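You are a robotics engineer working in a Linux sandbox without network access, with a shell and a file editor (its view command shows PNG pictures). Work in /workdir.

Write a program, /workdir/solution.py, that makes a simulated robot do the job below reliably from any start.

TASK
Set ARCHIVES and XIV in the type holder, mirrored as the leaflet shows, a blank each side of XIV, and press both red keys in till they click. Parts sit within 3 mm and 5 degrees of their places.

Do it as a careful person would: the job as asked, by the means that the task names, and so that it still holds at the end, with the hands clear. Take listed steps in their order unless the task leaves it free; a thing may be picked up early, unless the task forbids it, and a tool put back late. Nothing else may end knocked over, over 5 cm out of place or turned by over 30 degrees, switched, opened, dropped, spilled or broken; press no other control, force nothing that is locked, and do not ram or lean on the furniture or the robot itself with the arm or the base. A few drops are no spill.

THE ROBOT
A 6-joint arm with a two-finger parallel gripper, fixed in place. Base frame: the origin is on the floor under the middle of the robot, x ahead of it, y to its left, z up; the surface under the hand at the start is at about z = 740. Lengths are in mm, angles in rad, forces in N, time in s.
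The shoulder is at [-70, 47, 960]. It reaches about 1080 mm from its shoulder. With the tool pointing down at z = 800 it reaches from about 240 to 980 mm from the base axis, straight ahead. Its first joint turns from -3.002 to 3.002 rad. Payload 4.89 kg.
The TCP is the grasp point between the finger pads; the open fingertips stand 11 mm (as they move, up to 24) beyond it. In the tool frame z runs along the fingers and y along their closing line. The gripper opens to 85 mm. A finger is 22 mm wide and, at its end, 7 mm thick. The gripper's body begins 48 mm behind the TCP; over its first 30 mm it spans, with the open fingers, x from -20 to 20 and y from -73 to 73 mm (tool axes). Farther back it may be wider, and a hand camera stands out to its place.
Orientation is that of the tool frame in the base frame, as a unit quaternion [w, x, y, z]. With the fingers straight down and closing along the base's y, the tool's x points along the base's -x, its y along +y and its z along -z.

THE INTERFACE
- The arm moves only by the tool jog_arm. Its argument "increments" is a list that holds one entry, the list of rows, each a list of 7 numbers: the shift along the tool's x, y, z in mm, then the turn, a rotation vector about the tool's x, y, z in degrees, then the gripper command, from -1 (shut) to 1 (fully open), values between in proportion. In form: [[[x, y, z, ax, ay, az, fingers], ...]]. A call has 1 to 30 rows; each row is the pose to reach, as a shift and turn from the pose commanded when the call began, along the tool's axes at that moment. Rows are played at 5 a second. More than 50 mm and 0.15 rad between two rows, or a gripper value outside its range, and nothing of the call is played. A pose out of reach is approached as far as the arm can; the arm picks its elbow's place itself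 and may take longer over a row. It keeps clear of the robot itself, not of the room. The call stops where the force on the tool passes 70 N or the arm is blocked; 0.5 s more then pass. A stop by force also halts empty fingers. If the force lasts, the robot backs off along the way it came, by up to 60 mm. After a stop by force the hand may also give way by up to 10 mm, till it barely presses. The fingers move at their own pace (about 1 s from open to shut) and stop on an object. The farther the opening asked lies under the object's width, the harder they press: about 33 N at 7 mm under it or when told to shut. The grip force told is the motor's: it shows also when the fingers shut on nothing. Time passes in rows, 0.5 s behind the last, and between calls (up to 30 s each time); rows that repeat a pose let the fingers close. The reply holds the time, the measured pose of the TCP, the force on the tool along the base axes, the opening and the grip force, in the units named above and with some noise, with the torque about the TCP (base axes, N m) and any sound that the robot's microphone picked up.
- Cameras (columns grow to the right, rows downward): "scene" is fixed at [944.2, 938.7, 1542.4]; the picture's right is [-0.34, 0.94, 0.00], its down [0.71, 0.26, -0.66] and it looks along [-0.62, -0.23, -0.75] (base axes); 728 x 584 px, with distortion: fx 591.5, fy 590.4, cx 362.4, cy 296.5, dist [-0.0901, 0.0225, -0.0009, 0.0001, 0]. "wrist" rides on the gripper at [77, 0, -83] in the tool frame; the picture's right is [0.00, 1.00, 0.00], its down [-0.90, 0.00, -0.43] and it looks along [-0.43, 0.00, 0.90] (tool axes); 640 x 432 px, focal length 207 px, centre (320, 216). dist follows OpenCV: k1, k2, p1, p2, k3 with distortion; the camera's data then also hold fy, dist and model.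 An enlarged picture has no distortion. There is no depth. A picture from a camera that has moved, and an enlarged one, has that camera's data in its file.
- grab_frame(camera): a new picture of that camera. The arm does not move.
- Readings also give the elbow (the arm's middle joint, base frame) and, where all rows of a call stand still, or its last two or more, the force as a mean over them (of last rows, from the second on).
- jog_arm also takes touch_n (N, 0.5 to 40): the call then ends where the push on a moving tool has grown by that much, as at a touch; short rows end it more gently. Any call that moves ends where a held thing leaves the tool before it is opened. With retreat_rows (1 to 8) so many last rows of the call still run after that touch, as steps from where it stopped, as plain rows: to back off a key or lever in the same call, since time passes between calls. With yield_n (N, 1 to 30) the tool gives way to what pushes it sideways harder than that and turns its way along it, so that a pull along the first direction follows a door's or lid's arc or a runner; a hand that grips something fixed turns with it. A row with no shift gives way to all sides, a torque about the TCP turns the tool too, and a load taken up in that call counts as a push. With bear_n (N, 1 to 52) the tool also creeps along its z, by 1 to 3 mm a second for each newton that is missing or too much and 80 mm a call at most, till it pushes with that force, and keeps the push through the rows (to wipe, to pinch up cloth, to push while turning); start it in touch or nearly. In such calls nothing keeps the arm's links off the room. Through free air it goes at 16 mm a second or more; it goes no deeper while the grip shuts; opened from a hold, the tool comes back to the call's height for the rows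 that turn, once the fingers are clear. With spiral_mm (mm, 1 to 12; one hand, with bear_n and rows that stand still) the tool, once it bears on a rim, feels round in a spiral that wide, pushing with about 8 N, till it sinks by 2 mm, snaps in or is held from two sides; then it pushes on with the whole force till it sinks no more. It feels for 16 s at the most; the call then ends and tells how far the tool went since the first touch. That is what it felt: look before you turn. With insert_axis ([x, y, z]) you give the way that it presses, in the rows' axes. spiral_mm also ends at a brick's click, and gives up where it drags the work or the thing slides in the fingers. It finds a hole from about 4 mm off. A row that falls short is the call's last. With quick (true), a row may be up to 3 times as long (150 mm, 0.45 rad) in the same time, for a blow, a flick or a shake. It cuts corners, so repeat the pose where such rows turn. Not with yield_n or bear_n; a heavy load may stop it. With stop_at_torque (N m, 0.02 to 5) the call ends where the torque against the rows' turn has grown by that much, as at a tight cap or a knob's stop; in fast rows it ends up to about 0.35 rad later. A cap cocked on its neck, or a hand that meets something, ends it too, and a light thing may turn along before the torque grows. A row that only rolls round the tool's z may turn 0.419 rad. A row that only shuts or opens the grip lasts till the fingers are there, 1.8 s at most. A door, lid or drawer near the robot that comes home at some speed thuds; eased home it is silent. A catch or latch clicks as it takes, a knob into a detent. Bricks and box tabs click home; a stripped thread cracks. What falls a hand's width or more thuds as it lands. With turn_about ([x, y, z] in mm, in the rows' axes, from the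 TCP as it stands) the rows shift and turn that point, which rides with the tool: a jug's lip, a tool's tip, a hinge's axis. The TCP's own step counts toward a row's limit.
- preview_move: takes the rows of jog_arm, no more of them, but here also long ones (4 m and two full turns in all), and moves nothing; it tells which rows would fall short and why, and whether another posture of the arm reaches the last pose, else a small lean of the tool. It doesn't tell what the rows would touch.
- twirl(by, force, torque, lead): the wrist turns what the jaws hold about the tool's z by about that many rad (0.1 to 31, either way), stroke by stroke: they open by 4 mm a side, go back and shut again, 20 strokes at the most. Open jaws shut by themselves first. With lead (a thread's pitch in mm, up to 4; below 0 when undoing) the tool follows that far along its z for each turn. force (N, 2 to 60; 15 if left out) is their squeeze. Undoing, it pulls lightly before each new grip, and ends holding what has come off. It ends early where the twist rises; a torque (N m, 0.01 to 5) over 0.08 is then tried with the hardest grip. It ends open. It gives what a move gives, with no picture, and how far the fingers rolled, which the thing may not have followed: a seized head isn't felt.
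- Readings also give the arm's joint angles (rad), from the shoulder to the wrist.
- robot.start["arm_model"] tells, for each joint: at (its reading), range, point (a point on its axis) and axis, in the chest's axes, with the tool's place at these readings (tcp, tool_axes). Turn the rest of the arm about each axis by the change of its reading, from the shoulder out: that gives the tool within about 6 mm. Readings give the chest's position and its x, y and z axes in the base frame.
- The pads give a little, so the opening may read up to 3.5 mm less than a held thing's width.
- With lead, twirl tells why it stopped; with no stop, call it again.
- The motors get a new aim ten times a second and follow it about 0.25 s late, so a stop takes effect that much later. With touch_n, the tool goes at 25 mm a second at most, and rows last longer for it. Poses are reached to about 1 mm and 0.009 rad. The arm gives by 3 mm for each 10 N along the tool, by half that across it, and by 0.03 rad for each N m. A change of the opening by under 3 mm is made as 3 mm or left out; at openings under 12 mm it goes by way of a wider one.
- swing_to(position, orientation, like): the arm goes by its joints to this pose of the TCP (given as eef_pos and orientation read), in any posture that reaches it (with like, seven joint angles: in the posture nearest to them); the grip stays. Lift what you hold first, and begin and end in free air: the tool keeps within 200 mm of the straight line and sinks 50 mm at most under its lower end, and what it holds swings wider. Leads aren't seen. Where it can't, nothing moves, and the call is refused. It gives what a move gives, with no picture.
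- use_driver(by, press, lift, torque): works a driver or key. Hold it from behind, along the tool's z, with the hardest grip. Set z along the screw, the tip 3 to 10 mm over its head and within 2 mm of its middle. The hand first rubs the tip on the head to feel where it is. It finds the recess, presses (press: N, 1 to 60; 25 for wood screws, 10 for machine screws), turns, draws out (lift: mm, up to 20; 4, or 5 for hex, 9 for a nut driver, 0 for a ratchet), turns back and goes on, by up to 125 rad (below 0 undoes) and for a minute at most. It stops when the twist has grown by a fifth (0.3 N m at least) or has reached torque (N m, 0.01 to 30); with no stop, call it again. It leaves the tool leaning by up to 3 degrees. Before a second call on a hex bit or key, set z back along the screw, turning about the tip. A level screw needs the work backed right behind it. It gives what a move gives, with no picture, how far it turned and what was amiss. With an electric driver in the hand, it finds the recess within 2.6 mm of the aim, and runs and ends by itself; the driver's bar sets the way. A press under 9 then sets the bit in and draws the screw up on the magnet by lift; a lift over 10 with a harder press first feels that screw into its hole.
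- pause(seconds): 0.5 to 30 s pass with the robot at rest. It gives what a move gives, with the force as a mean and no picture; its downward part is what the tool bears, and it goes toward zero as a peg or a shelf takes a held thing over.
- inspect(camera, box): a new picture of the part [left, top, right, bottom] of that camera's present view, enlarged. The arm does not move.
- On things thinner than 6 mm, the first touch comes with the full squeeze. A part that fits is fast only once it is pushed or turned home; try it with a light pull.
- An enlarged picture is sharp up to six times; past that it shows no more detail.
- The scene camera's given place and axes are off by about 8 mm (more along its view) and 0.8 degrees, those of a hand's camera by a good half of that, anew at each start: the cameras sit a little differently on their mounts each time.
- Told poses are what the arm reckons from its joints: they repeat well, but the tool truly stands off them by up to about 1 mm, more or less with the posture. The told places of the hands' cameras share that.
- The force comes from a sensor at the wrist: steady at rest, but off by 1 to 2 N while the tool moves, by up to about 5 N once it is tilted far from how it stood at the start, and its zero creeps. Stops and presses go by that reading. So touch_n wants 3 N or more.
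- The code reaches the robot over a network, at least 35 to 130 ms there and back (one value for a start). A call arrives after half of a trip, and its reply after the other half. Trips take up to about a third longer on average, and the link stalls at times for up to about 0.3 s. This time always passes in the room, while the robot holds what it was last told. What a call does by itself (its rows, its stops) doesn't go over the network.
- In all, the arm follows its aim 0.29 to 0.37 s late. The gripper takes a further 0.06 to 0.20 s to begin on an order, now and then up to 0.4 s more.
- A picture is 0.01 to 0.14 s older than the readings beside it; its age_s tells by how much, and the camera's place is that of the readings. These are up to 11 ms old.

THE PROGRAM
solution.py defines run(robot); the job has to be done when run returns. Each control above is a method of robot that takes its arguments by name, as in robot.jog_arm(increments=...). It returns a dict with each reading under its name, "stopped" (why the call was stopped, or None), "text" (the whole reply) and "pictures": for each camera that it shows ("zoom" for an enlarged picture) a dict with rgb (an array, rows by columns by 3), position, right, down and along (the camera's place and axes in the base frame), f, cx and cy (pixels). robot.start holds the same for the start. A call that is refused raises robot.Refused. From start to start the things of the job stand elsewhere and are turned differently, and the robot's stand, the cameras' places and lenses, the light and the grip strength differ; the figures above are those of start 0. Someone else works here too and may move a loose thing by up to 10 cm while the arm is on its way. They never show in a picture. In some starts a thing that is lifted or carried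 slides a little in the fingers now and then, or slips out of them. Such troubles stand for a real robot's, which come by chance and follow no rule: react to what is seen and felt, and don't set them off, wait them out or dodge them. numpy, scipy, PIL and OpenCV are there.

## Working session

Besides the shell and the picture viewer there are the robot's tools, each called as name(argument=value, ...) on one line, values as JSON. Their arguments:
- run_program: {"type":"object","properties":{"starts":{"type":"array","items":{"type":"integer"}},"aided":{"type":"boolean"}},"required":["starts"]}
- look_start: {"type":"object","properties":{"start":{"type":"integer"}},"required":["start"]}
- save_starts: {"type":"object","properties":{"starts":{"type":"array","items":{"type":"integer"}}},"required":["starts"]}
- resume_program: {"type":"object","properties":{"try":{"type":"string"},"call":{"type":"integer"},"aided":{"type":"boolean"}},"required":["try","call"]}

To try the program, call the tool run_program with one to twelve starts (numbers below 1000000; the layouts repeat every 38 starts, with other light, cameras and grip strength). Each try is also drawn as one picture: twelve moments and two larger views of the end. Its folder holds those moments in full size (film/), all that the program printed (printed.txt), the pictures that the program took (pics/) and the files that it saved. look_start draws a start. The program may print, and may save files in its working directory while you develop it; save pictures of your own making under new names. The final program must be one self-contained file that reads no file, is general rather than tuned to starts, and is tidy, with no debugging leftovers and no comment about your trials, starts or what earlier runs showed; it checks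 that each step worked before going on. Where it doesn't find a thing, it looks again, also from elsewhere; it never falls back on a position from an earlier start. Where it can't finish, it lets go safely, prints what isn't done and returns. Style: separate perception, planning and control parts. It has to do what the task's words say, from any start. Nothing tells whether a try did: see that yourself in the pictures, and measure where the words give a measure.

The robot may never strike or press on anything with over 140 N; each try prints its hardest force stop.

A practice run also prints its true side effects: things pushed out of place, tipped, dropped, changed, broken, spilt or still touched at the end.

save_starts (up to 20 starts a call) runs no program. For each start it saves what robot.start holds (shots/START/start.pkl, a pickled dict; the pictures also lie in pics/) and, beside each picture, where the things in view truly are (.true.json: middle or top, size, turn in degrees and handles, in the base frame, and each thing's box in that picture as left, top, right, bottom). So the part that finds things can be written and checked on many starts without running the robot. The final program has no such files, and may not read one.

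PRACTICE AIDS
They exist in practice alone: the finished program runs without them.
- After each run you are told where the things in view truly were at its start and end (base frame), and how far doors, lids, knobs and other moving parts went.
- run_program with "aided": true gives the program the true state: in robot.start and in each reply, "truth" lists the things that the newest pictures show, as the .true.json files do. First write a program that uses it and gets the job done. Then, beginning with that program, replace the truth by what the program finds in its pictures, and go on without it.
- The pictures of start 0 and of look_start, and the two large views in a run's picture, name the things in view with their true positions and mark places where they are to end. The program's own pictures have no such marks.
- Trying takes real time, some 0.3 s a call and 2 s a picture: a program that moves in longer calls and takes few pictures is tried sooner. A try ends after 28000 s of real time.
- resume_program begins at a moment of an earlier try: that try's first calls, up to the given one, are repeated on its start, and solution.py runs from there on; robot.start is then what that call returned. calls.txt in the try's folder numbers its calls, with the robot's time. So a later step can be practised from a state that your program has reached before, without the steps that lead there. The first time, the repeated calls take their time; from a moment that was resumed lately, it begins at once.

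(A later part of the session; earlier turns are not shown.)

```bash
cd /workdir && cat dev/src/e_arm.py dev/src/f_grasp.py
```

```text
# =================================================================================================
# Planning: the bench, the arm and the room between them
# =================================================================================================

MARGIN, AMPLE_ROOM = 3.0, 15.0


class Trouble(Exception):
    """A step did not work out."""


@dataclass
class Bench:
    """What is known to stand on the table."""
    holder: np.ndarray = None
    leaflet: np.ndarray = None
    trays: list = field(default_factory=list)
    clutter: list = field(default_factory=list)
    parts: list = field(default_factory=list)
    seated: dict = field(default_factory=dict)

    def loose(self):
        return [part for part in self.parts if part not in self.seated.values()]

    def move_holder(self, pose):
        for part in self.seated.values():
            part.pose = pose @ inverse(self.holder) @ part.pose
        self.holder = pose

    def missing(self):
        """The kinds of the job's parts that are not known to be anywhere."""
        wanted = Counter(itertools.chain(*LINES))
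        return list((wanted - Counter(part.kind for part in self.parts)).elements())

    def place_of(self, slot):
        return self.holder @ place_in_line(*slot)

    def over_holder(self, point, margin=0):
        return in_rectangle(apply(inverse(self.holder), point), *HOLDER_SIZE[:2] / 2 + margin)

    def floor_at(self, point):
        """The height at which a loose part rests here."""
        if self.over_holder(point):
            return TABLE_Z + HOLDER_SIZE[2]
        for tray in self.trays:
            if in_rectangle(apply(inverse(tray), point), *TRAY_SIZE[:2] / 2):
                return TABLE_Z + TRAY_FLOOR
        return TABLE_Z

    def floors_at(self, point):
        """All heights at which a fallen part may rest here; on the holder there are several."""
        floor = self.floor_at(point)
        if not self.over_holder(point):
            return [floor]
        return [floor, floor - CHANNEL_DEPTH, floor - CHANNEL_DEPTH + SIZE["A"][2]]

    def tall_boxes(self):
        return self.clutter + ([] if self.leaflet is None else leaflet_boxes(self.leaflet))

    def part_boxes(self, without=None):
        return [part.box() for part in self.parts if part is not without]

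    def obstacles(self, without=None):
        boxes = [box.grown(MARGIN) for box in self.tall_boxes()] + self.part_boxes(without)
        return boxes + holder_boxes(self.holder) + sum(map(tray_boxes, self.trays), [])


def clearance(centres, radii, boxes, floor=TABLE_Z, enough=AMPLE_ROOM):
    """The least room, up to `enough`, that each row of spheres has from the floor and the boxes."""
    least = np.minimum((centres[..., 2] - radii - floor).min(axis=-1), enough)
    low = centres.min(axis=0) - (radii + enough)[:, None]
    high = centres.max(axis=0) + (radii + enough)[:, None]
    for box in boxes:
        extent = abs(box.pose[:3, :3]) @ box.half
        near = ((box.pose[:3, 3] + extent > low) & (box.pose[:3, 3] - extent < high)).all(axis=1)
        if near.any():
            least = np.minimum(least, (box.distance(centres[:, near]) - radii[near]).min(axis=-1))
    return least


@lru_cache(256)
def finger_spheres(narrow, wide):
    """Spheres (x, y, z, radius) in the tool frame round fingers that move between two gaps."""
    tip, edge, outer = fingertip_z(narrow), PAD_WIDTH / 2, wide / 2 + PAD_THICKNESS
    outline = ([(x, tip) for x in np.linspace(-edge, edge, 5)]
               + [(x, tip - back) for x in (-edge, edge) for back in (4, 8, 12, 16, 21)])
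    one = [(x, y, z, 1.0) for x, z in outline for y in np.linspace(narrow / 2, outer, 3)]
    for x in (-1, 1):
        one += [(5 * x, outer, tip - 22, 8), (5 * x, outer + 3, tip - 34, 11),
                (8 * x, outer + 10, tip - 50, 16)]
    return np.concatenate([one, np.multiply(one, (1, -1, 1, 1))])


# The gripper's links and body, its plug and the camera on its bracket.
HAND_SPHERES = np.array([(0, 42, -50, 25), (0, -42, -50, 25), (0, 48, -68, 28), (0, -48, -68, 28),
                         (0, 0, -68, 26), (0, 0, -105, 43), (0, 0, -145, 45), (-48, 0, -110, 26),
                         (55, 0, -112, 20), (84, 0, -97, 30)], float)


def placed(poses, spheres):
    """Centres and radii of spheres that ride with each of some poses."""
    return spheres[..., :3] @ poses[:, :3, :3].swapaxes(1, 2) + poses[:, None, :3, 3], spheres[..., 3]


class Kinematics:
    """The arm with its elbow up. Joints: base, shoulder, elbow, wrist pitch, yaw and roll."""
    UPPER_ARM, FOREARM, SIDESTEP, WRIST, HAND = 425.0, 392.0, 134.0, 100.0, 242.0
    LOW = np.array([-2.9, -1.5, 0.35, -1.0, 0.45, -2.93])
    HIGH = np.array([2.9, 1.85, 2.6, 4.6, 2.7, 2.93])

    def __init__(self, base):
        self.base = np.array(base, float)

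    @staticmethod
    def _plane(turn):
        """The level axes along and across the plane in which the arm bends."""
        cos, sin = np.cos(turn), np.sin(turn)
        return np.stack([cos, sin, 0 * cos], axis=-1), np.stack([-sin, cos, 0 * cos], axis=-1)

    def joints(self, tools):
        """Joint angles for a stack of tool poses, and whether they lie well inside the ranges."""
        x, z = tools[:, :3, 0], tools[:, :3, 2]
        centre = tools[:, :3, 3] - self.HAND * z - self.base
        radius = np.maximum(np.hypot(centre[:, 0], centre[:, 1]), self.SIDESTEP)
        turn = np.arctan2(centre[:, 1], centre[:, 0]) - np.arcsin(self.SIDESTEP / radius)
        out, side = self._plane(turn)
        link = unit(np.cross(z, side))
        wrist = centre - self.WRIST * link
        far, high = dot(wrist, out), wrist[:, 2]
        cos = np.clip((far ** 2 + high ** 2 - self.UPPER_ARM ** 2 - self.FOREARM ** 2)
                      / (2 * self.UPPER_ARM * self.FOREARM), -1, 1)
        elbow = np.arccos(cos)
        shoulder = np.arctan2(far, high) - np.arctan2(self.FOREARM * np.sin(elbow),
                                                      self.UPPER_ARM + self.FOREARM * cos)
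        joints = np.stack([turn, shoulder, elbow,
                           shoulder + elbow + np.arctan2(link[:, 2], dot(link, out)),
                           np.arccos(np.clip(dot(z, side), -1, 1)),
                           np.arctan2(-dot(x, np.cross(z, link)), -dot(x, link))], axis=-1)
        return joints, ((joints > self.LOW) & (joints < self.HIGH)).all(axis=-1)

    def _chain(self, joints):
        out, side = self._plane(joints[:, 0])
        _, shoulder, bend, pitch, yaw, roll = joints.T[..., None]
        elbow = self.base + self.UPPER_ARM * (np.sin(shoulder) * out + np.cos(shoulder) * UP)
        wrist = elbow + self.FOREARM * (np.sin(shoulder + bend) * out + np.cos(shoulder + bend) * UP)
        link = np.cos(pitch - shoulder - bend) * out + np.sin(pitch - shoulder - bend) * UP
        z = np.cos(yaw) * side + np.sin(yaw) * np.cross(side, link)
        x = -np.cos(roll) * link - np.sin(roll) * np.cross(z, link)
        return side, elbow, wrist, wrist + self.SIDESTEP * side + self.WRIST * link, link, x, z

    def tools(self, joints):
        """Tool poses for a stack of joint angles."""
        *_, centre, _, x, z = self._chain(joints)
        tools = np.tile(np.eye(4), (len(joints), 1, 1))
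        tools[:, :3] = np.stack([x, np.cross(z, x), z, centre + self.HAND * z], axis=-1)
        return tools

    def spheres(self, joints):
        """Centres and radii of spheres round the arm's links, for a stack of joint angles."""
        side, elbow, wrist, centre, link, _, z = self._chain(joints)
        along = unit(wrist - elbow)
        keel = wrist + 36 * np.cross(side, along)
        links = [((self.base + elbow) / 2 + 138 * side, elbow + 138 * side, 50, 8),
                 (elbow + 138 * side, elbow + 138 * side, 86, 1),
                 (elbow + 7 * side, elbow + 90 * side, 72, 3),
                 (elbow + 7 * side, wrist + 7 * side, 39, 20),
                 (keel - 76 * along - 24 * side, keel + 24 * along - 24 * side, 21, 6),
                 (keel - 76 * along + 14 * side, keel + 24 * along + 14 * side, 21, 6),
                 (wrist - 25 * side, wrist + 100 * side, 42, 6),
                 (wrist + self.SIDESTEP * side, centre, 58, 4),
                 (centre, centre + 80 * z, 41, 4)]
        centres = [start + share * (end - start) for start, end, _, count in links
                   for share in np.linspace(0, 1, count)]
        return np.stack(centres, axis=1), np.repeat(*np.array([row[2:] for row in links]).T)

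    def room(self, joints, boxes):
        """The clearance of the arm and the hand's body."""
        return np.minimum(clearance(*self.spheres(joints), boxes),
                          clearance(*placed(self.tools(joints), HAND_SPHERES), boxes))


# =================================================================================================
# Planning: ways and looks
# =================================================================================================

ROW_SHIFT, ROW_TURN = 42.0, 0.13
CRUISE_FLOOR = TABLE_Z + 44.0


def plan_way(arm, start, tool, boxes, riders):
    """Tool poses, a row apart, from some joint angles to a pose; `riders` are spheres on the tool.

    The joints move evenly, in an arc as high as is needed, and the hand rolls early or late.
    """
    end = arm.joints(tool[None])[0][0]
    share = np.linspace(0, 1, 81)
    arc = np.sin(np.pi * share) ** 0.6
    best_room, best = -np.inf, None
    for lift, roll in itertools.product((0, .03, .06, .1, .16, .24, .35), (1, 0.4, 2.5)):
        joints = start + np.outer(share, end - start) + np.outer(arc, [0, -lift, 0, -lift, 0, 0])
        joints[:, 5] = start[5] + (end[5] - start[5]) * (1 - (1 - share) ** (1 / roll) if roll < 1
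                                                         else share ** roll)
        room = np.minimum(arm.room(joints, boxes),
                          clearance(*placed(arm.tools(joints), riders), boxes, CRUISE_FLOOR))
        spare = (room - np.minimum(np.interp(share, (0, 1), room[[0, -1]]) - 2, 5)).min()
        if spare > best_room:
            best_room, best = spare, joints
        if spare >= 0:
            break
    if best_room < -4:
        raise Trouble("there is no free way for the arm")
    tools = arm.tools(best)
    turns = Rotation.from_matrix(tools[:-1, :3, :3].swapaxes(1, 2) @ tools[1:, :3, :3]).magnitude()
    shifts = np.linalg.norm(np.diff(tools[:, :3, 3], axis=0), axis=1)
    rows = np.r_[0, np.cumsum(np.maximum(shifts / ROW_SHIFT, turns / ROW_TURN) + 1e-6)]
    marks = np.linspace(0, rows[-1], int(np.ceil(rows[-1])) + 1)[1:]
    return arm.tools(np.column_stack([np.interp(marks, rows, joint) for joint in best.T]))


def tilted(azimuth, tilt):
    """The rotation that tips the vertical towards a compass direction."""
    return rotation_by(tilt * np.array([-np.sin(azimuth), np.cos(azimuth), 0]))


def plan_look(arm, start, bench, target, distance, slant=np.eye(3), heading=None):
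    """The tool pose from which the hand's camera best sees a point, clear of the fingers.

    The camera is wanted along the z axis of `slant`, and on the side `heading` of the hand.
    """
    past_fingers = rotation_by([np.pi, 0, 0]) @ rotation_by([0, np.radians(8), 0])
    leans = [(0, 0)] + list(itertools.product(np.radians(np.arange(0, 360, 45)),
                                              np.radians([10, 20, 30, 42])))
    tools, costs = [], []
    for (azimuth, tilt), yaw in itertools.product(leans, np.radians(np.arange(0, 360, 30))):
        sight = slant @ tilted(azimuth, tilt)
        rotation = sight @ rotation_by(yaw * UP) @ past_fingers
        tools.append(pose_of(target + distance * sight[:, 2] - rotation @ CAMERA_PLACE, rotation))
        costs.append(8 * tilt + (0 if heading is None else -4 * np.cos(yaw - heading)))
    tools = np.array(tools)
    joints, usable = arm.joints(tools)
    boxes = bench.obstacles()
    usable &= arm.room(joints, boxes) > 8
    usable &= clearance(*placed(tools, finger_spheres(FULL_GAP, FULL_GAP)), boxes, CRUISE_FLOOR) > 4
    for box in bench.tall_boxes():
        usable &= ~box.hides(target, apply_each(tools, CAMERA_PLACE))
    if not usable.any():
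        raise Trouble("the camera cannot be brought there")
    costs = np.where(usable, costs + 0.5 * abs(joints - start).max(axis=1), np.inf)
    return tools[costs.argmin()]


def apply_each(poses, point):
    return poses[:, :3, :3] @ point + poses[:, :3, 3]


# =================================================================================================
# Planning: grasps and regrasps
# =================================================================================================

APPROACH_PLAY = 7.0
HOVER = 42.0
SLIDE_IN = 3.0
REGRASP_COST, SKEW_COST, TILT_COST = 5.0, 3.0, 2.5
MOST_LEAN_CAMERA_UP, MOST_LEAN_CAMERA_DOWN, MOST_LEAN_TO_SET = np.radians([56, 36, 46])
TILT_IN_CHANNEL = np.radians(2.5)
POINTING_DOWN = rotation_by([np.pi, 0, 0])


@dataclass
class Grasps:
    """Tool poses in a part's frame, with the width gripped and a cost for a poor hold."""
    tools: np.ndarray
    widths: np.ndarray
    costs: np.ndarray
    square: bool = True

    def some(self, index):
        return Grasps(self.tools[index], self.widths[index], self.costs[index], self.square)


def body_cells(kind, step):
    """Points that fill a part's body."""
    axes = [np.arange(step / 2 - half, half, step) for half in SIZE[kind] / 2]
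    cells = np.stack(np.meshgrid(*axes), axis=-1).reshape(-1, 3)
    return cells[spatial.Delaunay(body_corners(kind)).find_simplex(cells) >= 0]


@lru_cache(None)
def square_grasps(kind):
    """Grasps across each axis of a part, from all round, at the depths that its supports allow."""
    half, cells = SIZE[kind] / 2, body_cells(kind, 1.0)
    leans = [0, 10, 20, 28, 35, 45, 55, 62, 70, 80]
    rows = []
    for axis, angle in itertools.product(range(3), np.add.outer([0, 90, 180, 270], leans).ravel()):
        if axis == 2 and kind in GLYPHS:
            continue
        y, width = np.eye(3)[axis], SIZE[kind][axis]
        z = rotation_by(np.radians(angle) * y) @ np.roll(y, 1)
        x = np.cross(y, z)
        face = cells[cells[:, axis] > half[axis] - 1.5]
        across, along = face @ x, face @ z
        stops = [(i, spare) for i in range(3) if abs(z[i]) > 0.5 for spare in (2.5, 7.0)]
        stops += [(2, CHANNEL_DEPTH + 2)] if z[2] < -0.5 else []
        sides = np.outer((-1, 1), (1.5, 3, 5, 7, 9, 11, 13, 15)).ravel()
        for (i, spare), side in itertools.product(stops, (0, *sides)):
            lean = x[i] * np.sign(z[i])
            depth = (half[i] - spare - side * lean - PAD_WIDTH / 2 * abs(lean)) / abs(z[i])
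            under = (abs(across - side) < PAD_WIDTH / 2) & (along < depth)
            under &= along > depth - PAD_LENGTH
            if under.sum() < 45 or along.min() < depth - PAD_LENGTH - 12:
                continue
            cost = 150 / under.sum() + (abs(across[under].mean()) + abs(side)) / 12
            position = side * x + (depth - fingertip_z(width)) * z
            rows += [(pose_of(position, np.column_stack([way * x, way * y, z])), width, cost)
                     for way in (-1, 1)]
    return Grasps(*map(np.array, zip(*rows)))


def skew_grasps(part):
    """Grasps that meet a part askew; they serve to fetch it from where no square one has room."""
    cells, size = body_cells(part.kind, 2.5), SIZE[part.kind]
    rows = []
    for yaw, lean, skew in itertools.product(np.radians(np.arange(0, 360, 8)),
                                             np.radians(np.arange(-32, 56, 8)),
                                             np.radians([-14, -7, 0, 7, 14])):
        rotation = rotation_by(yaw * UP) @ POINTING_DOWN @ rotation_by([0, -lean, 0])
        rotation = rotation @ rotation_by([skew, 0, 0])
        local = part.pose[:3, :3].T @ rotation
        miss, width = np.arccos(min(abs(local[:, 1]).max(), 1)), np.ceil(abs(local[:, 1]) @ size)
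        if miss > np.radians(28):
            continue
        x, y, z = (cells @ local).T
        drop = abs(rotation[2, :2]) @ (PAD_WIDTH / 2, (width + APPROACH_PLAY) / 2 + PAD_THICKNESS)
        for spare, side in itertools.product((2.0, 7.0, 11.0), (-6, 0, 6)):
            depth = half_height(part.kind, part.pose) - spare - drop + side * rotation[2, 0]
            depth /= -rotation[2, 2]
            under = (abs(x - side) < PAD_WIDTH / 2) & (z < depth)
            hold = min(under[y < y.min() / 2].mean(), under[y > y.max() / 2].mean())
            if hold > 0.12:
                rows.append((pose_of(local @ (side, 0, depth - fingertip_z(width)), local), width,
                             SKEW_COST + 0.6 / hold + 4 * miss))
    return Grasps(*map(np.array, zip(*rows)), square=False)


def backed_off(tools, distance=HOVER):
    return tools @ pose_of((0, 0, -distance))


def posture_costs(arm, tools, boxes):
    """The cost of working at each tool pose and of coming to it; infinite where there is no room."""
    stages = [arm.joints(stage) for stage in (tools, backed_off(tools), shifted(tools, HOVER * UP))]
    index = np.flatnonzero(np.all([usable for _, usable in stages], axis=0))
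    costs = np.full(len(tools), np.inf)
    if len(index):
        room = np.min([arm.room(joints[index], boxes) for joints, _ in stages], axis=0)
        stretch = np.maximum(0.6 - stages[0][0][index, 2], 0)
        tight = 8 * (1 - room / AMPLE_ROOM) ** 2 + 3 * np.maximum(MARGIN - room, 0)
        costs[index] = np.where(room > -MARGIN, tight + 3 * stretch, np.inf)
    return costs


def grasp_costs(arm, grasps, pose, boxes, setting=False):
    """The cost of each grasp with the part at a pose; infinite where the grasp is not possible."""
    tools = pose @ grasps.tools
    lean = np.arctan2(tools[:, 2, 0], -tools[:, 2, 2])
    possible = (abs(tools[:, 2, 1]) < 0.3) & (lean > -MOST_LEAN_CAMERA_DOWN)
    possible &= lean < (MOST_LEAN_TO_SET if setting else MOST_LEAN_CAMERA_UP)
    possible[possible] = arm.joints(tools[possible])[1]
    fingers = np.zeros(len(tools))
    for width in np.unique(grasps.widths[possible]):
        same = possible & (grasps.widths == width)
        spheres = finger_spheres(width, width + APPROACH_PLAY)
        fingers[same] = clearance(*placed(tools[same], spheres), boxes, enough=2.0)
    costs = (np.where(lean > 0, 6, 20) if setting else 2) * lean ** 2 + (2 - fingers) / 2
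    costs[fingers <= 0] = np.inf
    costs[fingers > 0] += posture_costs(arm, tools[fingers > 0], boxes)
    return costs


def work_spots(arm, bench, part, count=6):
    """Roomy places among the trays and the holder where a part can be put down and taken anew."""
    corners = np.concatenate([box.corners() for tray in bench.trays for box in tray_boxes(tray)]
                             + [box.corners() for box in holder_boxes(bench.holder)])
    cells = (grid(500, 500, 15) + (*bench.holder[:2, 3], TABLE_Z + 8)).reshape(-1, 3)
    cells = cells[spatial.Delaunay(corners[:, :2]).find_simplex(cells[:, :2]) >= 0]
    things = bench.tall_boxes() + bench.part_boxes(part) + holder_boxes(bench.holder)
    room = np.min([box.distance(cells) for box in things], axis=0)
    for rim in (box for tray in bench.trays for box in tray_boxes(tray)[1:]):
        room[rim.distance(cells) < SIZE[part.kind].max() / 2 + 16] = 0
    merit = np.minimum(room, 90) - 0.4 * np.maximum(np.hypot(*(cells - arm.base)[:, :2].T) - 780, 0)
    merit[room < SIZE[part.kind].max() / 2 + 20] = -np.inf
    spots = []
    while len(spots) < count and np.isfinite(merit.max()):
        spots.append(cells[merit.argmax()])
        merit[np.linalg.norm(cells - spots[-1], axis=1) < 60] = -np.inf
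    return spots


@dataclass
class Transfer:
    """One pick and put: the tool in the part's frame, the width gripped, and where the part goes."""
    part: Part
    grasp: np.ndarray
    width: float
    target: np.ndarray
    cost: float
    final: bool
    square: bool

    def as_grasps(self):
        return Grasps(self.grasp[None], np.array([self.width]), np.zeros(1), self.square)


def resting_places(arm, bench, part, faces):
    """Poses of a part at the work spots, lying on each of some faces and turned all round."""
    return [resting_pose(part.kind, rotation_by(yaw * UP) @ resting_rotations()[face], spot,
                         bench.floor_at(spot))
            for spot in work_spots(arm, bench, part) for face in faces
            for yaw in np.radians(np.arange(0, 360, 30))]


def entry_shift(kind):
    """A part is lowered short of its place and then slid home; a key has its tapered nose."""
    return np.array([0.0 if kind == "key" else -SLIDE_IN, 0, 0])


def final_poses(arm, grasps, kind, place, boxes):
    """Poses in which a part may be let go in its place, and the cost of each grasp at each.

    The channel's play allows a little tilt, which helps at the end of the arm's reach.
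    """
    poses, table = [], []
    for turn in (0, np.pi) if kind in SAME_BOTH_WAYS else (0,):
        for tilt, lift in ((0, 0.0), (-1, 1.0), (1, 1.0), (-2, 3.0), (2, 3.0)):
            rotation = rotation_by([tilt * TILT_IN_CHANNEL, 0, 0]) @ rotation_by(turn * UP)
            home, entry = (place @ pose_of(shift + lift * UP, rotation)
                           for shift in (0, entry_shift(kind)))
            poses.append(home)
            table.append(np.maximum(*(grasp_costs(arm, grasps, pose, boxes, setting=True)
                                      for pose in (home, entry))) + TILT_COST * tilt ** 2)
    return poses, table


def cheapest(part, grasps, targets, totals, goals=0):
    """The transfer with the least total in a table of targets by grasps; goals come first."""
    target, grasp = np.unravel_index(totals.argmin(), totals.shape)
    return Transfer(part, grasps.tools[grasp], grasps.widths[grasp], targets[target],
                    totals.min(), target < goals, grasps.square)


def grasps_from_here(arm, part, boxes):
    """The square grasps, and if all are poor the best skew ones, costed for the part as it lies."""
    def costed(grasps):
        return replace(grasps, costs=grasps.costs + grasp_costs(arm, grasps, part.pose, boxes))

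    square = costed(square_grasps(part.kind))
    if square.costs.min() < SKEW_COST + 4:
        return [square]
    skew = costed(skew_grasps(part))
    return [square, skew.some(np.argsort(skew.costs)[:40])]


def plan_transfer(arm, bench, part, place):
    """The first transfer of the cheapest way to bring a part to its place, or None.

    Where no one grasp suits both ends, the way leads over work spots, where the part is regrasped.
    """
    grasps, boxes = square_grasps(part.kind), bench.obstacles(without=part)
    here, *skews = choices = grasps_from_here(arm, part, boxes)
    targets, table = final_poses(arm, grasps, part.kind, place, boxes)
    goals = len(targets)
    floor_cost = min(choice.costs.min() for choice in choices) + np.min(table)
    if np.isinf(floor_cost):
        return None
    # Work spots are tried with the part upright or as it lies; only then on its other faces.
    first = {0, face_down(part.pose)}
    for faces, good_enough in (((), floor_cost + REGRASP_COST + 1), (first, np.inf),
                               (set(range(6)) - first, np.inf)):
        for target in resting_places(arm, bench, part, sorted(faces)) if faces else ():
            targets.append(target)
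            table.append(grasp_costs(arm, grasps, target, boxes))
        costs = np.array(table)
        to_go = np.r_[np.zeros(goals), np.full(len(targets) - goals, np.inf)]
        for _ in range(3):
            onward = (costs + to_go[:, None]).min(axis=0)
            to_go[goals:] = (costs[goals:] + grasps.costs + onward).min(axis=1) + REGRASP_COST
        plans = [cheapest(part, here, targets, here.costs + costs + to_go[:, None], goals)]
        for skew in skews if len(targets) > goals else ():
            there = [grasp_costs(arm, skew, target, boxes) for target in targets[goals:]]
            plans.append(cheapest(part, skew, targets[goals:],
                                  skew.costs + there + to_go[goals:, None]))
        best = min(plans, key=lambda plan: plan.cost)
        if best.cost < good_enough:
            return best
    return None


def plan_aside(arm, bench, part, held=None):
    """The cheapest transfer of a part to any work spot, or None; `held` is a grasp already made."""
    boxes = bench.obstacles(without=part)
    choices = [held] if held else grasps_from_here(arm, part, boxes)
    for faces in ([face_down(part.pose)], range(6)):
        targets = resting_places(arm, bench, part, faces)
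        plans = [cheapest(part, grasps, targets, grasps.costs + [
            grasp_costs(arm, grasps, target, boxes) for target in targets])
            for grasps in choices if targets]
        plans = [plan for plan in plans if np.isfinite(plan.cost)]
        if plans:
            return min(plans, key=lambda plan: plan.cost)
    return None


def plan_press(arm, start, bench, key):
    """The tool pose in which the shut fingers rest with their lowest edge on a key's top."""
    top = apply(key.pose, SIZE["key"][2] / 2 * UP)
    tools, costs = [], []
    for yaw, lean in itertools.product(np.radians(np.arange(0, 360, 15)),
                                       np.radians([0, 8, -8, 16, -16, 24, -24, 32, -32])):
        rotation = rotation_by(yaw * UP) @ POINTING_DOWN @ rotation_by([0, -lean, 0])
        edge = (-np.sign(rotation[2, 0].round(3)) * PAD_WIDTH / 2, 0, fingertip_z(0))
        tools.append(pose_of(top - rotation @ edge, rotation))
        costs.append(6 * abs(lean))
    tools = np.array(tools)
    costs += posture_costs(arm, tools, bench.obstacles())
    costs += 0.1 * abs(arm.joints(tools)[0] - start).max(axis=1)
    if np.isinf(costs.min()):
        raise Trouble("the key is out of reach")
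    return tools[costs.argmin()]
```

```bash
cd /workdir && cat dev/src/g_control.py dev/src/h_survey.py dev/src/i_job.py
```

```text
# =================================================================================================
# Control
# =================================================================================================

class Hand:
    """Moves the arm and the fingers, and takes the pictures."""

    def __init__(self, robot):
        self.robot, self.reading = robot, robot.start
        self.arm = Kinematics(np.add(robot.start["chest position"],
                                     robot.start["arm_model"]["point"][0]))
        self.told_mount = pose_of(CAMERA_PLACE, rotation_by([0, -CAMERA_PITCH, 0])
                                  @ rotation_by(np.pi / 2 * UP))
        self.mount = self.told_mount
        self.frame = View(robot.start["pictures"]["wrist"])
        self.gap_asked = FULL_GAP
        self.load = np.empty((0, 4))

    @property
    def tool(self):
        turn = Rotation.from_quat(np.roll(self.reading["orientation"], -1))
        return pose_of(self.reading["eef_pos"], turn.as_matrix())

    @property
    def joints(self):
        return np.delete(self.reading["joint angles"], 2)

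    @property
    def gap(self):
        return self.reading["finger_gap"]

    def play(self, poses, hold=0, **guards):
        """Go through poses that lie a row apart; tells whether nothing stopped the arm."""
        for first in range(0, len(poses), 22):
            steps = inverse(self.tool) @ np.array(poses[first:first + 22])
            turns = Rotation.from_matrix(steps[:, :3, :3]).as_rotvec(degrees=True)
            rows = [[*row, 2 * self.gap_asked / FULL_GAP - 1]
                    for row in np.hstack([steps[:, :3, 3], turns]).tolist()]
            rows += rows[-1:] * hold if first + 22 >= len(poses) else []
            self.reading = self.robot.jog_arm(increments=[rows], **guards)
            if self.reading["stopped"]:
                return False
        return True

    def line(self, pose, step=ROW_SHIFT, hold=0, **guards):
        """Go straight to a pose, `step` mm a row; tells whether nothing stopped the arm."""
        start = self.tool
        turn = Rotation.from_matrix(pose[:3, :3] @ start[:3, :3].T).as_rotvec()
        twist = np.r_[pose[:3, 3] - start[:3, 3], turn]
        count = int(max(np.linalg.norm(twist[:3]) / step, np.linalg.norm(turn) / ROW_TURN)) + 1
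        return self.play([nudged(start, twist * (i + 1) / count) for i in range(count)],
                         hold, **guards)

    def travel(self, pose, boxes, hold=1):
        """Go to a pose through free air."""
        riders = np.vstack([finger_spheres(self.gap, max(self.gap, self.gap_asked)), self.load])
        arrived = self.play(plan_way(self.arm, self.joints, pose, boxes, riders), hold)
        if arrived and offset(self.tool, pose)[0] > 3:
            arrived = offset(self.tool, pose)[0] < 40 and self.line(pose, hold=hold)
        if not arrived or offset(self.tool, pose)[0] > 8:
            raise Trouble("the arm did not get through")

    def set_gap(self, gap):
        self.gap_asked = float(np.clip(gap, 0, FULL_GAP))
        self.play([self.tool])

    def hold_part(self, kind, grasp):
        """Note the part that rides with the tool, for the planning of ways."""
        self.load = np.column_stack([apply(inverse(grasp), body_corners(kind)),
                                     np.ones(len(body_corners(kind)))])

    def scene_view(self):
        return View(self.robot.grab_frame(camera="scene")["pictures"]["scene"])

    def view(self, points=None):
        """A picture from the hand's camera, enlarged to what holds the points."""
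        if points is None:
            picture = self.robot.grab_frame(camera="wrist")["pictures"]["wrist"]
        else:
            self.frame.camera, size = self.tool @ self.mount, self.frame.size
            pixels = np.clip(self.frame.project(points), 0, size)
            low, high = pixels.min(axis=0), pixels.max(axis=0)
            extent = size * max(((high - low) / size).max(), 1 / 6)
            corner = np.clip((low + high - extent) / 2, 0, size - extent)
            box = np.round(np.r_[corner, corner + extent]).astype(int).tolist()
            picture = self.robot.inspect(camera="wrist", box=box)["pictures"]["zoom"]
        view = View(picture)
        view.tool = pose_of(self.reading["eef_pos"], (view.camera @ inverse(self.told_mount))[:3, :3])
        view.camera, view.hand = view.tool @ self.mount, hand_boxes(view.tool, self.gap)
        return view


LOOK_ROUND_Z, SCAN_DISTANCE, CLOSE_DISTANCE = 1110.0, 260.0, 165.0


def cube_corners(point, half):
    return Box(pose_of(point), np.full(3, float(half))).corners()


class Survey:
    """Takes the hand's camera round the table and keeps the bench up to date."""

    def __init__(self, hand):
        self.hand, self.bench = hand, Bench()

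    def look(self, target, distance, slant=np.eye(3), heading=None):
        hand = self.hand
        pose = plan_look(hand.arm, hand.joints, self.bench, target, distance, slant, heading)
        hand.travel(pose, self.bench.obstacles(), hold=2)

    def look_round(self, point):
        """Wide views to three sides, from high over a point."""
        hand, base = self.hand, self.hand.arm.base * (1, 1, 0)
        out = point * (1, 1, 0) - base
        above = base + unit(out) * np.clip(np.linalg.norm(out) - 60, 400, 750) + LOOK_ROUND_Z * UP
        joints = hand.arm.joints(pose_of(above, rotation_by([np.pi, 0, 0]))[None])[0]
        views = []
        for joints[0, 5] in (0.1, 1.4, 2.6):
            hand.travel(hand.arm.tools(joints)[0], [])
            views.append(hand.view())
        return views

    def find_bench(self):
        """Find the holder, calibrate the camera on it, and find what stands round it."""
        hand, bench = self.hand, self.bench
        scene = hand.scene_view()
        guesses = [scene.middle_at(TABLE_Z), hand.tool[:3, 3]]
        seen = find_holder([scene], guesses[0], 600)
        hand.line(shifted(hand.tool, max(LOOK_ROUND_Z - hand.tool[2, 3], 0) * UP))
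        for guess in ([] if seen is None else [seen[:3, 3]]) + guesses:
            views = self.look_round(guess)
            bench.holder = find_holder(views, guess, 400)
            if bench.holder is not None:
                break
        else:
            raise Trouble("the holder is not to be seen")
        if np.linalg.norm((bench.holder[:3, 3] - guess)[:2]) > 120:
            views = self.look_round(bench.holder[:3, 3])
        self.find_furniture(views)
        self.calibrate(views)
        self.find_furniture(views)

    def find_furniture(self, views):
        bench, middle = self.bench, self.bench.holder[:3, 3]
        bench.leaflet = (find_leaflet(views, middle, 450) if bench.leaflet is None
                         else find_leaflet(views, bench.leaflet[:3, 3], 20))
        bench.clutter = find_hampers(views, middle, 760, [])
        bench.trays = find_trays(views, middle, 520, bench.tall_boxes() + holder_boxes(bench.holder))

    def calibrate(self, views):
        hand, bench = self.hand, self.bench
        close, outward = [], hand.joints[0]
        for index, roll in enumerate((2.3, 1.15, 0, -1.15, -2.3)):
            heading = outward + np.pi - roll
            aside = rotation_by(heading * UP) @ (0, (0, 70, 0, -70, 0)[index], 0)
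            try:
                self.look(bench.holder[:3, 3] + aside, (CLOSE_DISTANCE, 220)[index % 2],
                          heading=heading)
            except Trouble:
                continue
            close.append(hand.view(Box(bench.holder, HOLDER_SIZE / 2 + 15).corners()))
        hand.mount, bench.holder, miss = calibrate_mount(hand.mount, bench.holder, close + views)
        if miss > 0.6:
            raise Trouble("the views of the holder do not agree")

    def scan(self, point, thorough=False):
        """Look down on the table round a point and bring the loose parts there up to date."""
        hand, bench = self.hand, self.bench
        point = np.array([*point[:2], TABLE_Z + 20])
        self.look(point, SCAN_DISTANCE)
        frame = level_pose(point, yaw_of(hand.tool))
        views = [hand.view(apply(frame, grid(105, 115, 105).reshape(-1, 3) + (x, y, 0)))
                 for x, y in itertools.product((-80, 80), (-90, 90))]
        fixed = bench.tall_boxes() + [part.box().grown(2) for part in bench.seated.values()]
        for part in bench.loose():
            showing = [view for view in views if view.shows(part.box().corners(), fixed).all()]
            if showing and not self.confirm(part, showing):
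                bench.parts.remove(part)
        letters = [letter for view in views for letter in find_letters(view, bench.floor_at, fixed)]
        for letter in sorted(letters, key=lambda part: -part.evidence):
            self.add(letter)
        for material in ("red", "brass", "steel"):
            if not self.kinds_missing(material):
                continue
            known = fixed + [box.grown(2) for box in bench.part_boxes()]
            known += holder_boxes(bench.holder) if material == "steel" else []
            patches = [patch for view in views
                       for patch in find_patches(view, material, bench.floor_at, known)]
            visited = [part.position for part in bench.parts]
            for strength, middle in sorted(patches, key=lambda patch: -patch[0])[:5]:
                fresh = all(np.linalg.norm((middle - other)[:2]) > 16 for other in visited)
                if fresh and strength > (0.3 if thorough else 0.5) and self.kinds_missing(material):
                    visited.append(middle)
                    self.examine(middle, self.kinds_missing(material))

    def kinds_missing(self, material):
        """What an unknown part of a material may be; brass may also be a spare letter."""
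        kinds = {kind for kind in self.bench.missing() if material_of(kind) == material}
        if kinds and material == "brass":
            kinds |= set(GLYPHS) - set(itertools.chain(*LINES)) - {p.kind for p in self.bench.parts}
        return sorted(kinds)

    def add(self, part):
        if all(np.linalg.norm((part.position - other.position)[:2]) > 10 for other in self.bench.parts):
            self.bench.parts.append(part)

    def confirm(self, part, views):
        """Whether a part is still about where it was; its pose is taken anew."""
        found = find_again(part, views, self.bench.part_boxes(part) + self.bench.tall_boxes())
        if found:
            part.pose = found.pose
        return found is not None

    def examine(self, point, kinds):
        """Look at an unknown part from several sides, till it is clear what it is and how it lies."""
        bench, views, part = self.bench, [], None
        inward = np.arctan2(*(self.hand.arm.base - point)[1::-1])
        for azimuth in inward + np.array([-1.0, 1.0, 2.5, -2.5]):
            try:
                self.look(point, CLOSE_DISTANCE, tilted(azimuth, 0.55))
            except Trouble:
                continue
            views.append(self.hand.view(cube_corners(point, 38)))
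            if len(views) < 2:
                continue
            part, lead = identify(kinds, views, point, bench.floor_at(point), bench.part_boxes())
            if lead > 12 and part.share > 0.6:
                break
        if part and convincing(part, views, bench.part_boxes()):
            self.add(part)

    def search(self, kind, near=None):
        """Scan one place after another till no part of a kind is missing."""
        places = ([] if near is None else [near]) + [tray[:3, 3] for tray in self.bench.trays]
        places.append(self.bench.holder[:3, 3])
        for thorough, place in itertools.product((False, True), places):
            try:
                self.scan(place, thorough)
            except Trouble:
                continue
            if kind not in self.bench.missing():
                return


# =================================================================================================
# The job
# =================================================================================================

SLIDE_IN = 3.0


class Lost(Trouble):
    """A part is not where it was thought to be."""


class Typesetter:
    """Brings the parts into the holder one by one, and checks each step."""

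    def __init__(self, hand):
        self.hand, self.survey = hand, Survey(hand)
        self.bench = self.survey.bench

    def prepare(self):
        self.survey.find_bench()
        for tray in self.bench.trays:
            self.survey.scan(tray[:3, 3])

    def set_part(self, slot):
        """Bring a part of the right kind to a place, given as its line and its number there."""
        kind, last_seen = LINES[slot[0]][slot[1]], None
        for _ in range(10):
            transfer = self.choose(kind, slot, last_seen)
            try:
                transfer = self.pick(transfer, slot)
                if transfer.final:
                    self.insert(transfer, slot)
                    return
                self.put_down(transfer)
            except Trouble:
                last_seen = self.hand.tool[:3, 3]
                self.let_go()
                self.survey.scan(last_seen)
        raise Trouble(f"the {kind} could not be set")

    def place_of(self, slot):
        return self.bench.holder @ place_in_line(*slot)

    def choose(self, kind, slot, last_seen):
        for _ in range(2):
            plans = [plan_transfer(self.hand.arm, self.bench, part, self.place_of(slot))
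                     for part in self.bench.loose() if part.kind == kind]
            if any(plans):
                return min(filter(None, plans), key=lambda plan: plan.cost)
            self.survey.search(kind, last_seen)
        raise Trouble(f"no {kind} is found within reach")

    def pick(self, transfer, slot):
        """Grip the part and lift it; gives the transfer, planned anew if the part lay otherwise."""
        hand, bench, part = self.hand, self.bench, transfer.part
        for _ in range(3):
            planned = part.pose
            hand.gap_asked = transfer.width + APPROACH_PLAY
            hand.travel(backed_off(part.pose @ transfer.grasp), bench.obstacles(), hold=2)
            if not self.survey.confirm(part, [hand.view(cube_corners(part.position, 32))]):
                bench.parts.remove(part)
                raise Trouble("the part is no longer there")
            distance, angle = offset(planned, part.pose)
            if distance < 5 and angle < 0.1:
                break
            transfer = plan_transfer(hand.arm, bench, part, self.place_of(slot))
            if transfer is None:
                raise Trouble("the part cannot be gripped as it lies")
        grip = part.pose @ transfer.grasp
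        hand.line(backed_off(grip, 30))
        hand.line(grip, step=5, hold=1, touch_n=4)
        if offset(hand.tool, grip)[0] > 2.5:
            raise Trouble("the fingers met something")
        hand.set_gap(0)
        if abs(hand.gap - transfer.width) > 2.5:
            raise Trouble("the fingers did not get the part")
        bench.parts.remove(part)
        # The pads turn the part square and draw it to their middle.
        shift = inverse(hand.tool) @ grip
        transfer.grasp = transfer.grasp @ pose_of(-shift[:3, 3] * (1, 0, 1))
        hand.hold_part(part.kind, transfer.grasp)
        if not hand.line(shifted(hand.tool, HOVER * UP), step=15):
            raise Trouble("the part did not come up")
        return transfer

    def sight_held_part(self, transfer, view):
        """Take the part's pose between the fingers anew."""
        kind = transfer.part.kind
        found = find_in_hand(kind, view.tool @ inverse(transfer.grasp), view, self.bench.part_boxes())
        if found is None or abs(self.hand.gap - transfer.width) > 2.5:
            raise Trouble("the part is not in the hand as it was")
        transfer.grasp = inverse(found.pose) @ view.tool
        self.hand.hold_part(kind, transfer.grasp)

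    def sight_holder(self, view, blockers):
        bench = self.bench
        pose, share = fit_pose(holder_edges(), bench.holder, [view], LEVEL, WIDE_REACH,
                               bench.part_boxes() + blockers)
        if share < 0.4:
            raise Trouble("the holder is not where it was")
        bench.move_holder(pose)

    def put_down(self, transfer):
        hand, bench, part = self.hand, self.bench, transfer.part
        hand.travel(shifted(transfer.target @ transfer.grasp, HOVER * UP), bench.obstacles(), hold=2)
        self.sight_held_part(transfer, hand.view(cube_corners(hand.tool[:3, 3], 35)))
        down = transfer.target @ transfer.grasp
        hand.line(shifted(down, 25 * UP))
        hand.line(shifted(down, -0.5 * UP), step=4, hold=1, touch_n=4)
        if hand.tool[2, 3] - down[2, 3] > 3:
            raise Trouble("the part met something on its way down")
        part.pose = shifted(transfer.target, (hand.tool[:3, 3] - down[:3, 3]) * (1, 1, 0))
        bench.parts.append(part)
        self.let_go()

    def insert(self, transfer, slot):
        """Lower the part into its channel a little short of its place, and slide it home."""
        hand, bench, part = self.hand, self.bench, transfer.part
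        place = inverse(self.place_of(slot)) @ transfer.target
        place = place_in_line(*slot) @ place
        short = 0.0 if part.kind == "key" else SLIDE_IN

        def tool_at(x, y, z):
            return bench.holder @ shifted(place, (x, y, z)) @ transfer.grasp

        def sight():
            held = hand.tool @ inverse(transfer.grasp)
            view = hand.view(cube_corners(held[:3, 3] - 10 * UP, 45))
            self.sight_held_part(transfer, view)
            held = view.tool @ inverse(transfer.grasp)
            self.sight_holder(view, [Box(held, SIZE[part.kind] / 2 + 1)])

        hand.travel(tool_at(-short, 0, HOVER), bench.obstacles(), hold=2)
        sight()
        for aside in (0, 0, 0.7, -0.7, 1.4, -1.4):
            hand.line(tool_at(-short, aside, CHANNEL_DEPTH + 6), step=5, hold=2, touch_n=5)
            sight()
            hand.line(tool_at(-short, aside, CHANNEL_DEPTH + 2), step=2, hold=1)
            hand.line(tool_at(-short, aside, 0), step=3, hold=1, touch_n=6)
            if hand.tool[2, 3] - tool_at(0, 0, 0)[2, 3] < 3:
                break
        else:
            raise Trouble("the part does not go into the channel")
        if short:
            hand.line(tool_at(0.5, 0, 0.3), step=1.5, hold=1)
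        part.pose = bench.holder @ place
        bench.parts.append(part)
        self.let_go()
        view = hand.view(cube_corners(part.position, 45))
        self.sight_holder(view, [])
        found = find_again(Part(part.kind, bench.holder @ place), [view], bench.part_boxes(part)
                           + holder_boxes(bench.holder)[1:])
        if found is None:
            raise Trouble("the part is not seen in its place")
        part.pose = found.pose
        bench.seated[slot] = part

    def let_go(self):
        """Open the fingers a little and draw the hand back."""
        hand = self.hand
        if hand.gap_asked < hand.gap - 1:
            hand.set_gap(hand.gap + APPROACH_PLAY)
        hand.load = hand.load[:0]
        hand.line(backed_off(hand.tool), step=15, hold=1)

    def press_key(self, slot):
        hand, bench = self.hand, self.bench
        key = bench.seated[slot]
        top = self.place_of(slot) @ pose_of((-3, 0, SIZE["key"][2] / 2 + fingertip_z(0)))
        options = np.array([top @ level_pose((0, 0, 0), turn) @ pose_of(rotation=rotation_by([np.pi, 0, 0]))
                            for turn in (0, np.pi)])
        joints, usable = hand.arm.joints(options)
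        tool = options[np.where(usable, abs(joints[:, 5] - hand.joints[5]), np.inf).argmin()]
        hand.gap_asked = 0
        hand.travel(shifted(tool, 30 * UP), bench.obstacles(), hold=4)
        hand.line(shifted(tool, -3 * UP), step=3, touch_n=4)
        for _ in range(10):
            hand.line(shifted(hand.tool, -3 * UP), step=1, hold=2)
            if hand.reading["force"][2] > 50:
                break
        hand.line(shifted(tool, HOVER * UP), step=15)


def run(robot):
    setter = Typesetter(Hand(robot))
    slots = [(line, index) for line, kinds in enumerate(LINES) for index in range(len(kinds))]
    keys = [slot for slot in slots if LINES[slot[0]][slot[1]] == "key"]
    setter.prepare()
    for slot in [slot for slot in slots if slot not in keys] + keys:
        setter.set_part(slot)
    for slot in keys:
        setter.press_key(slot)
```

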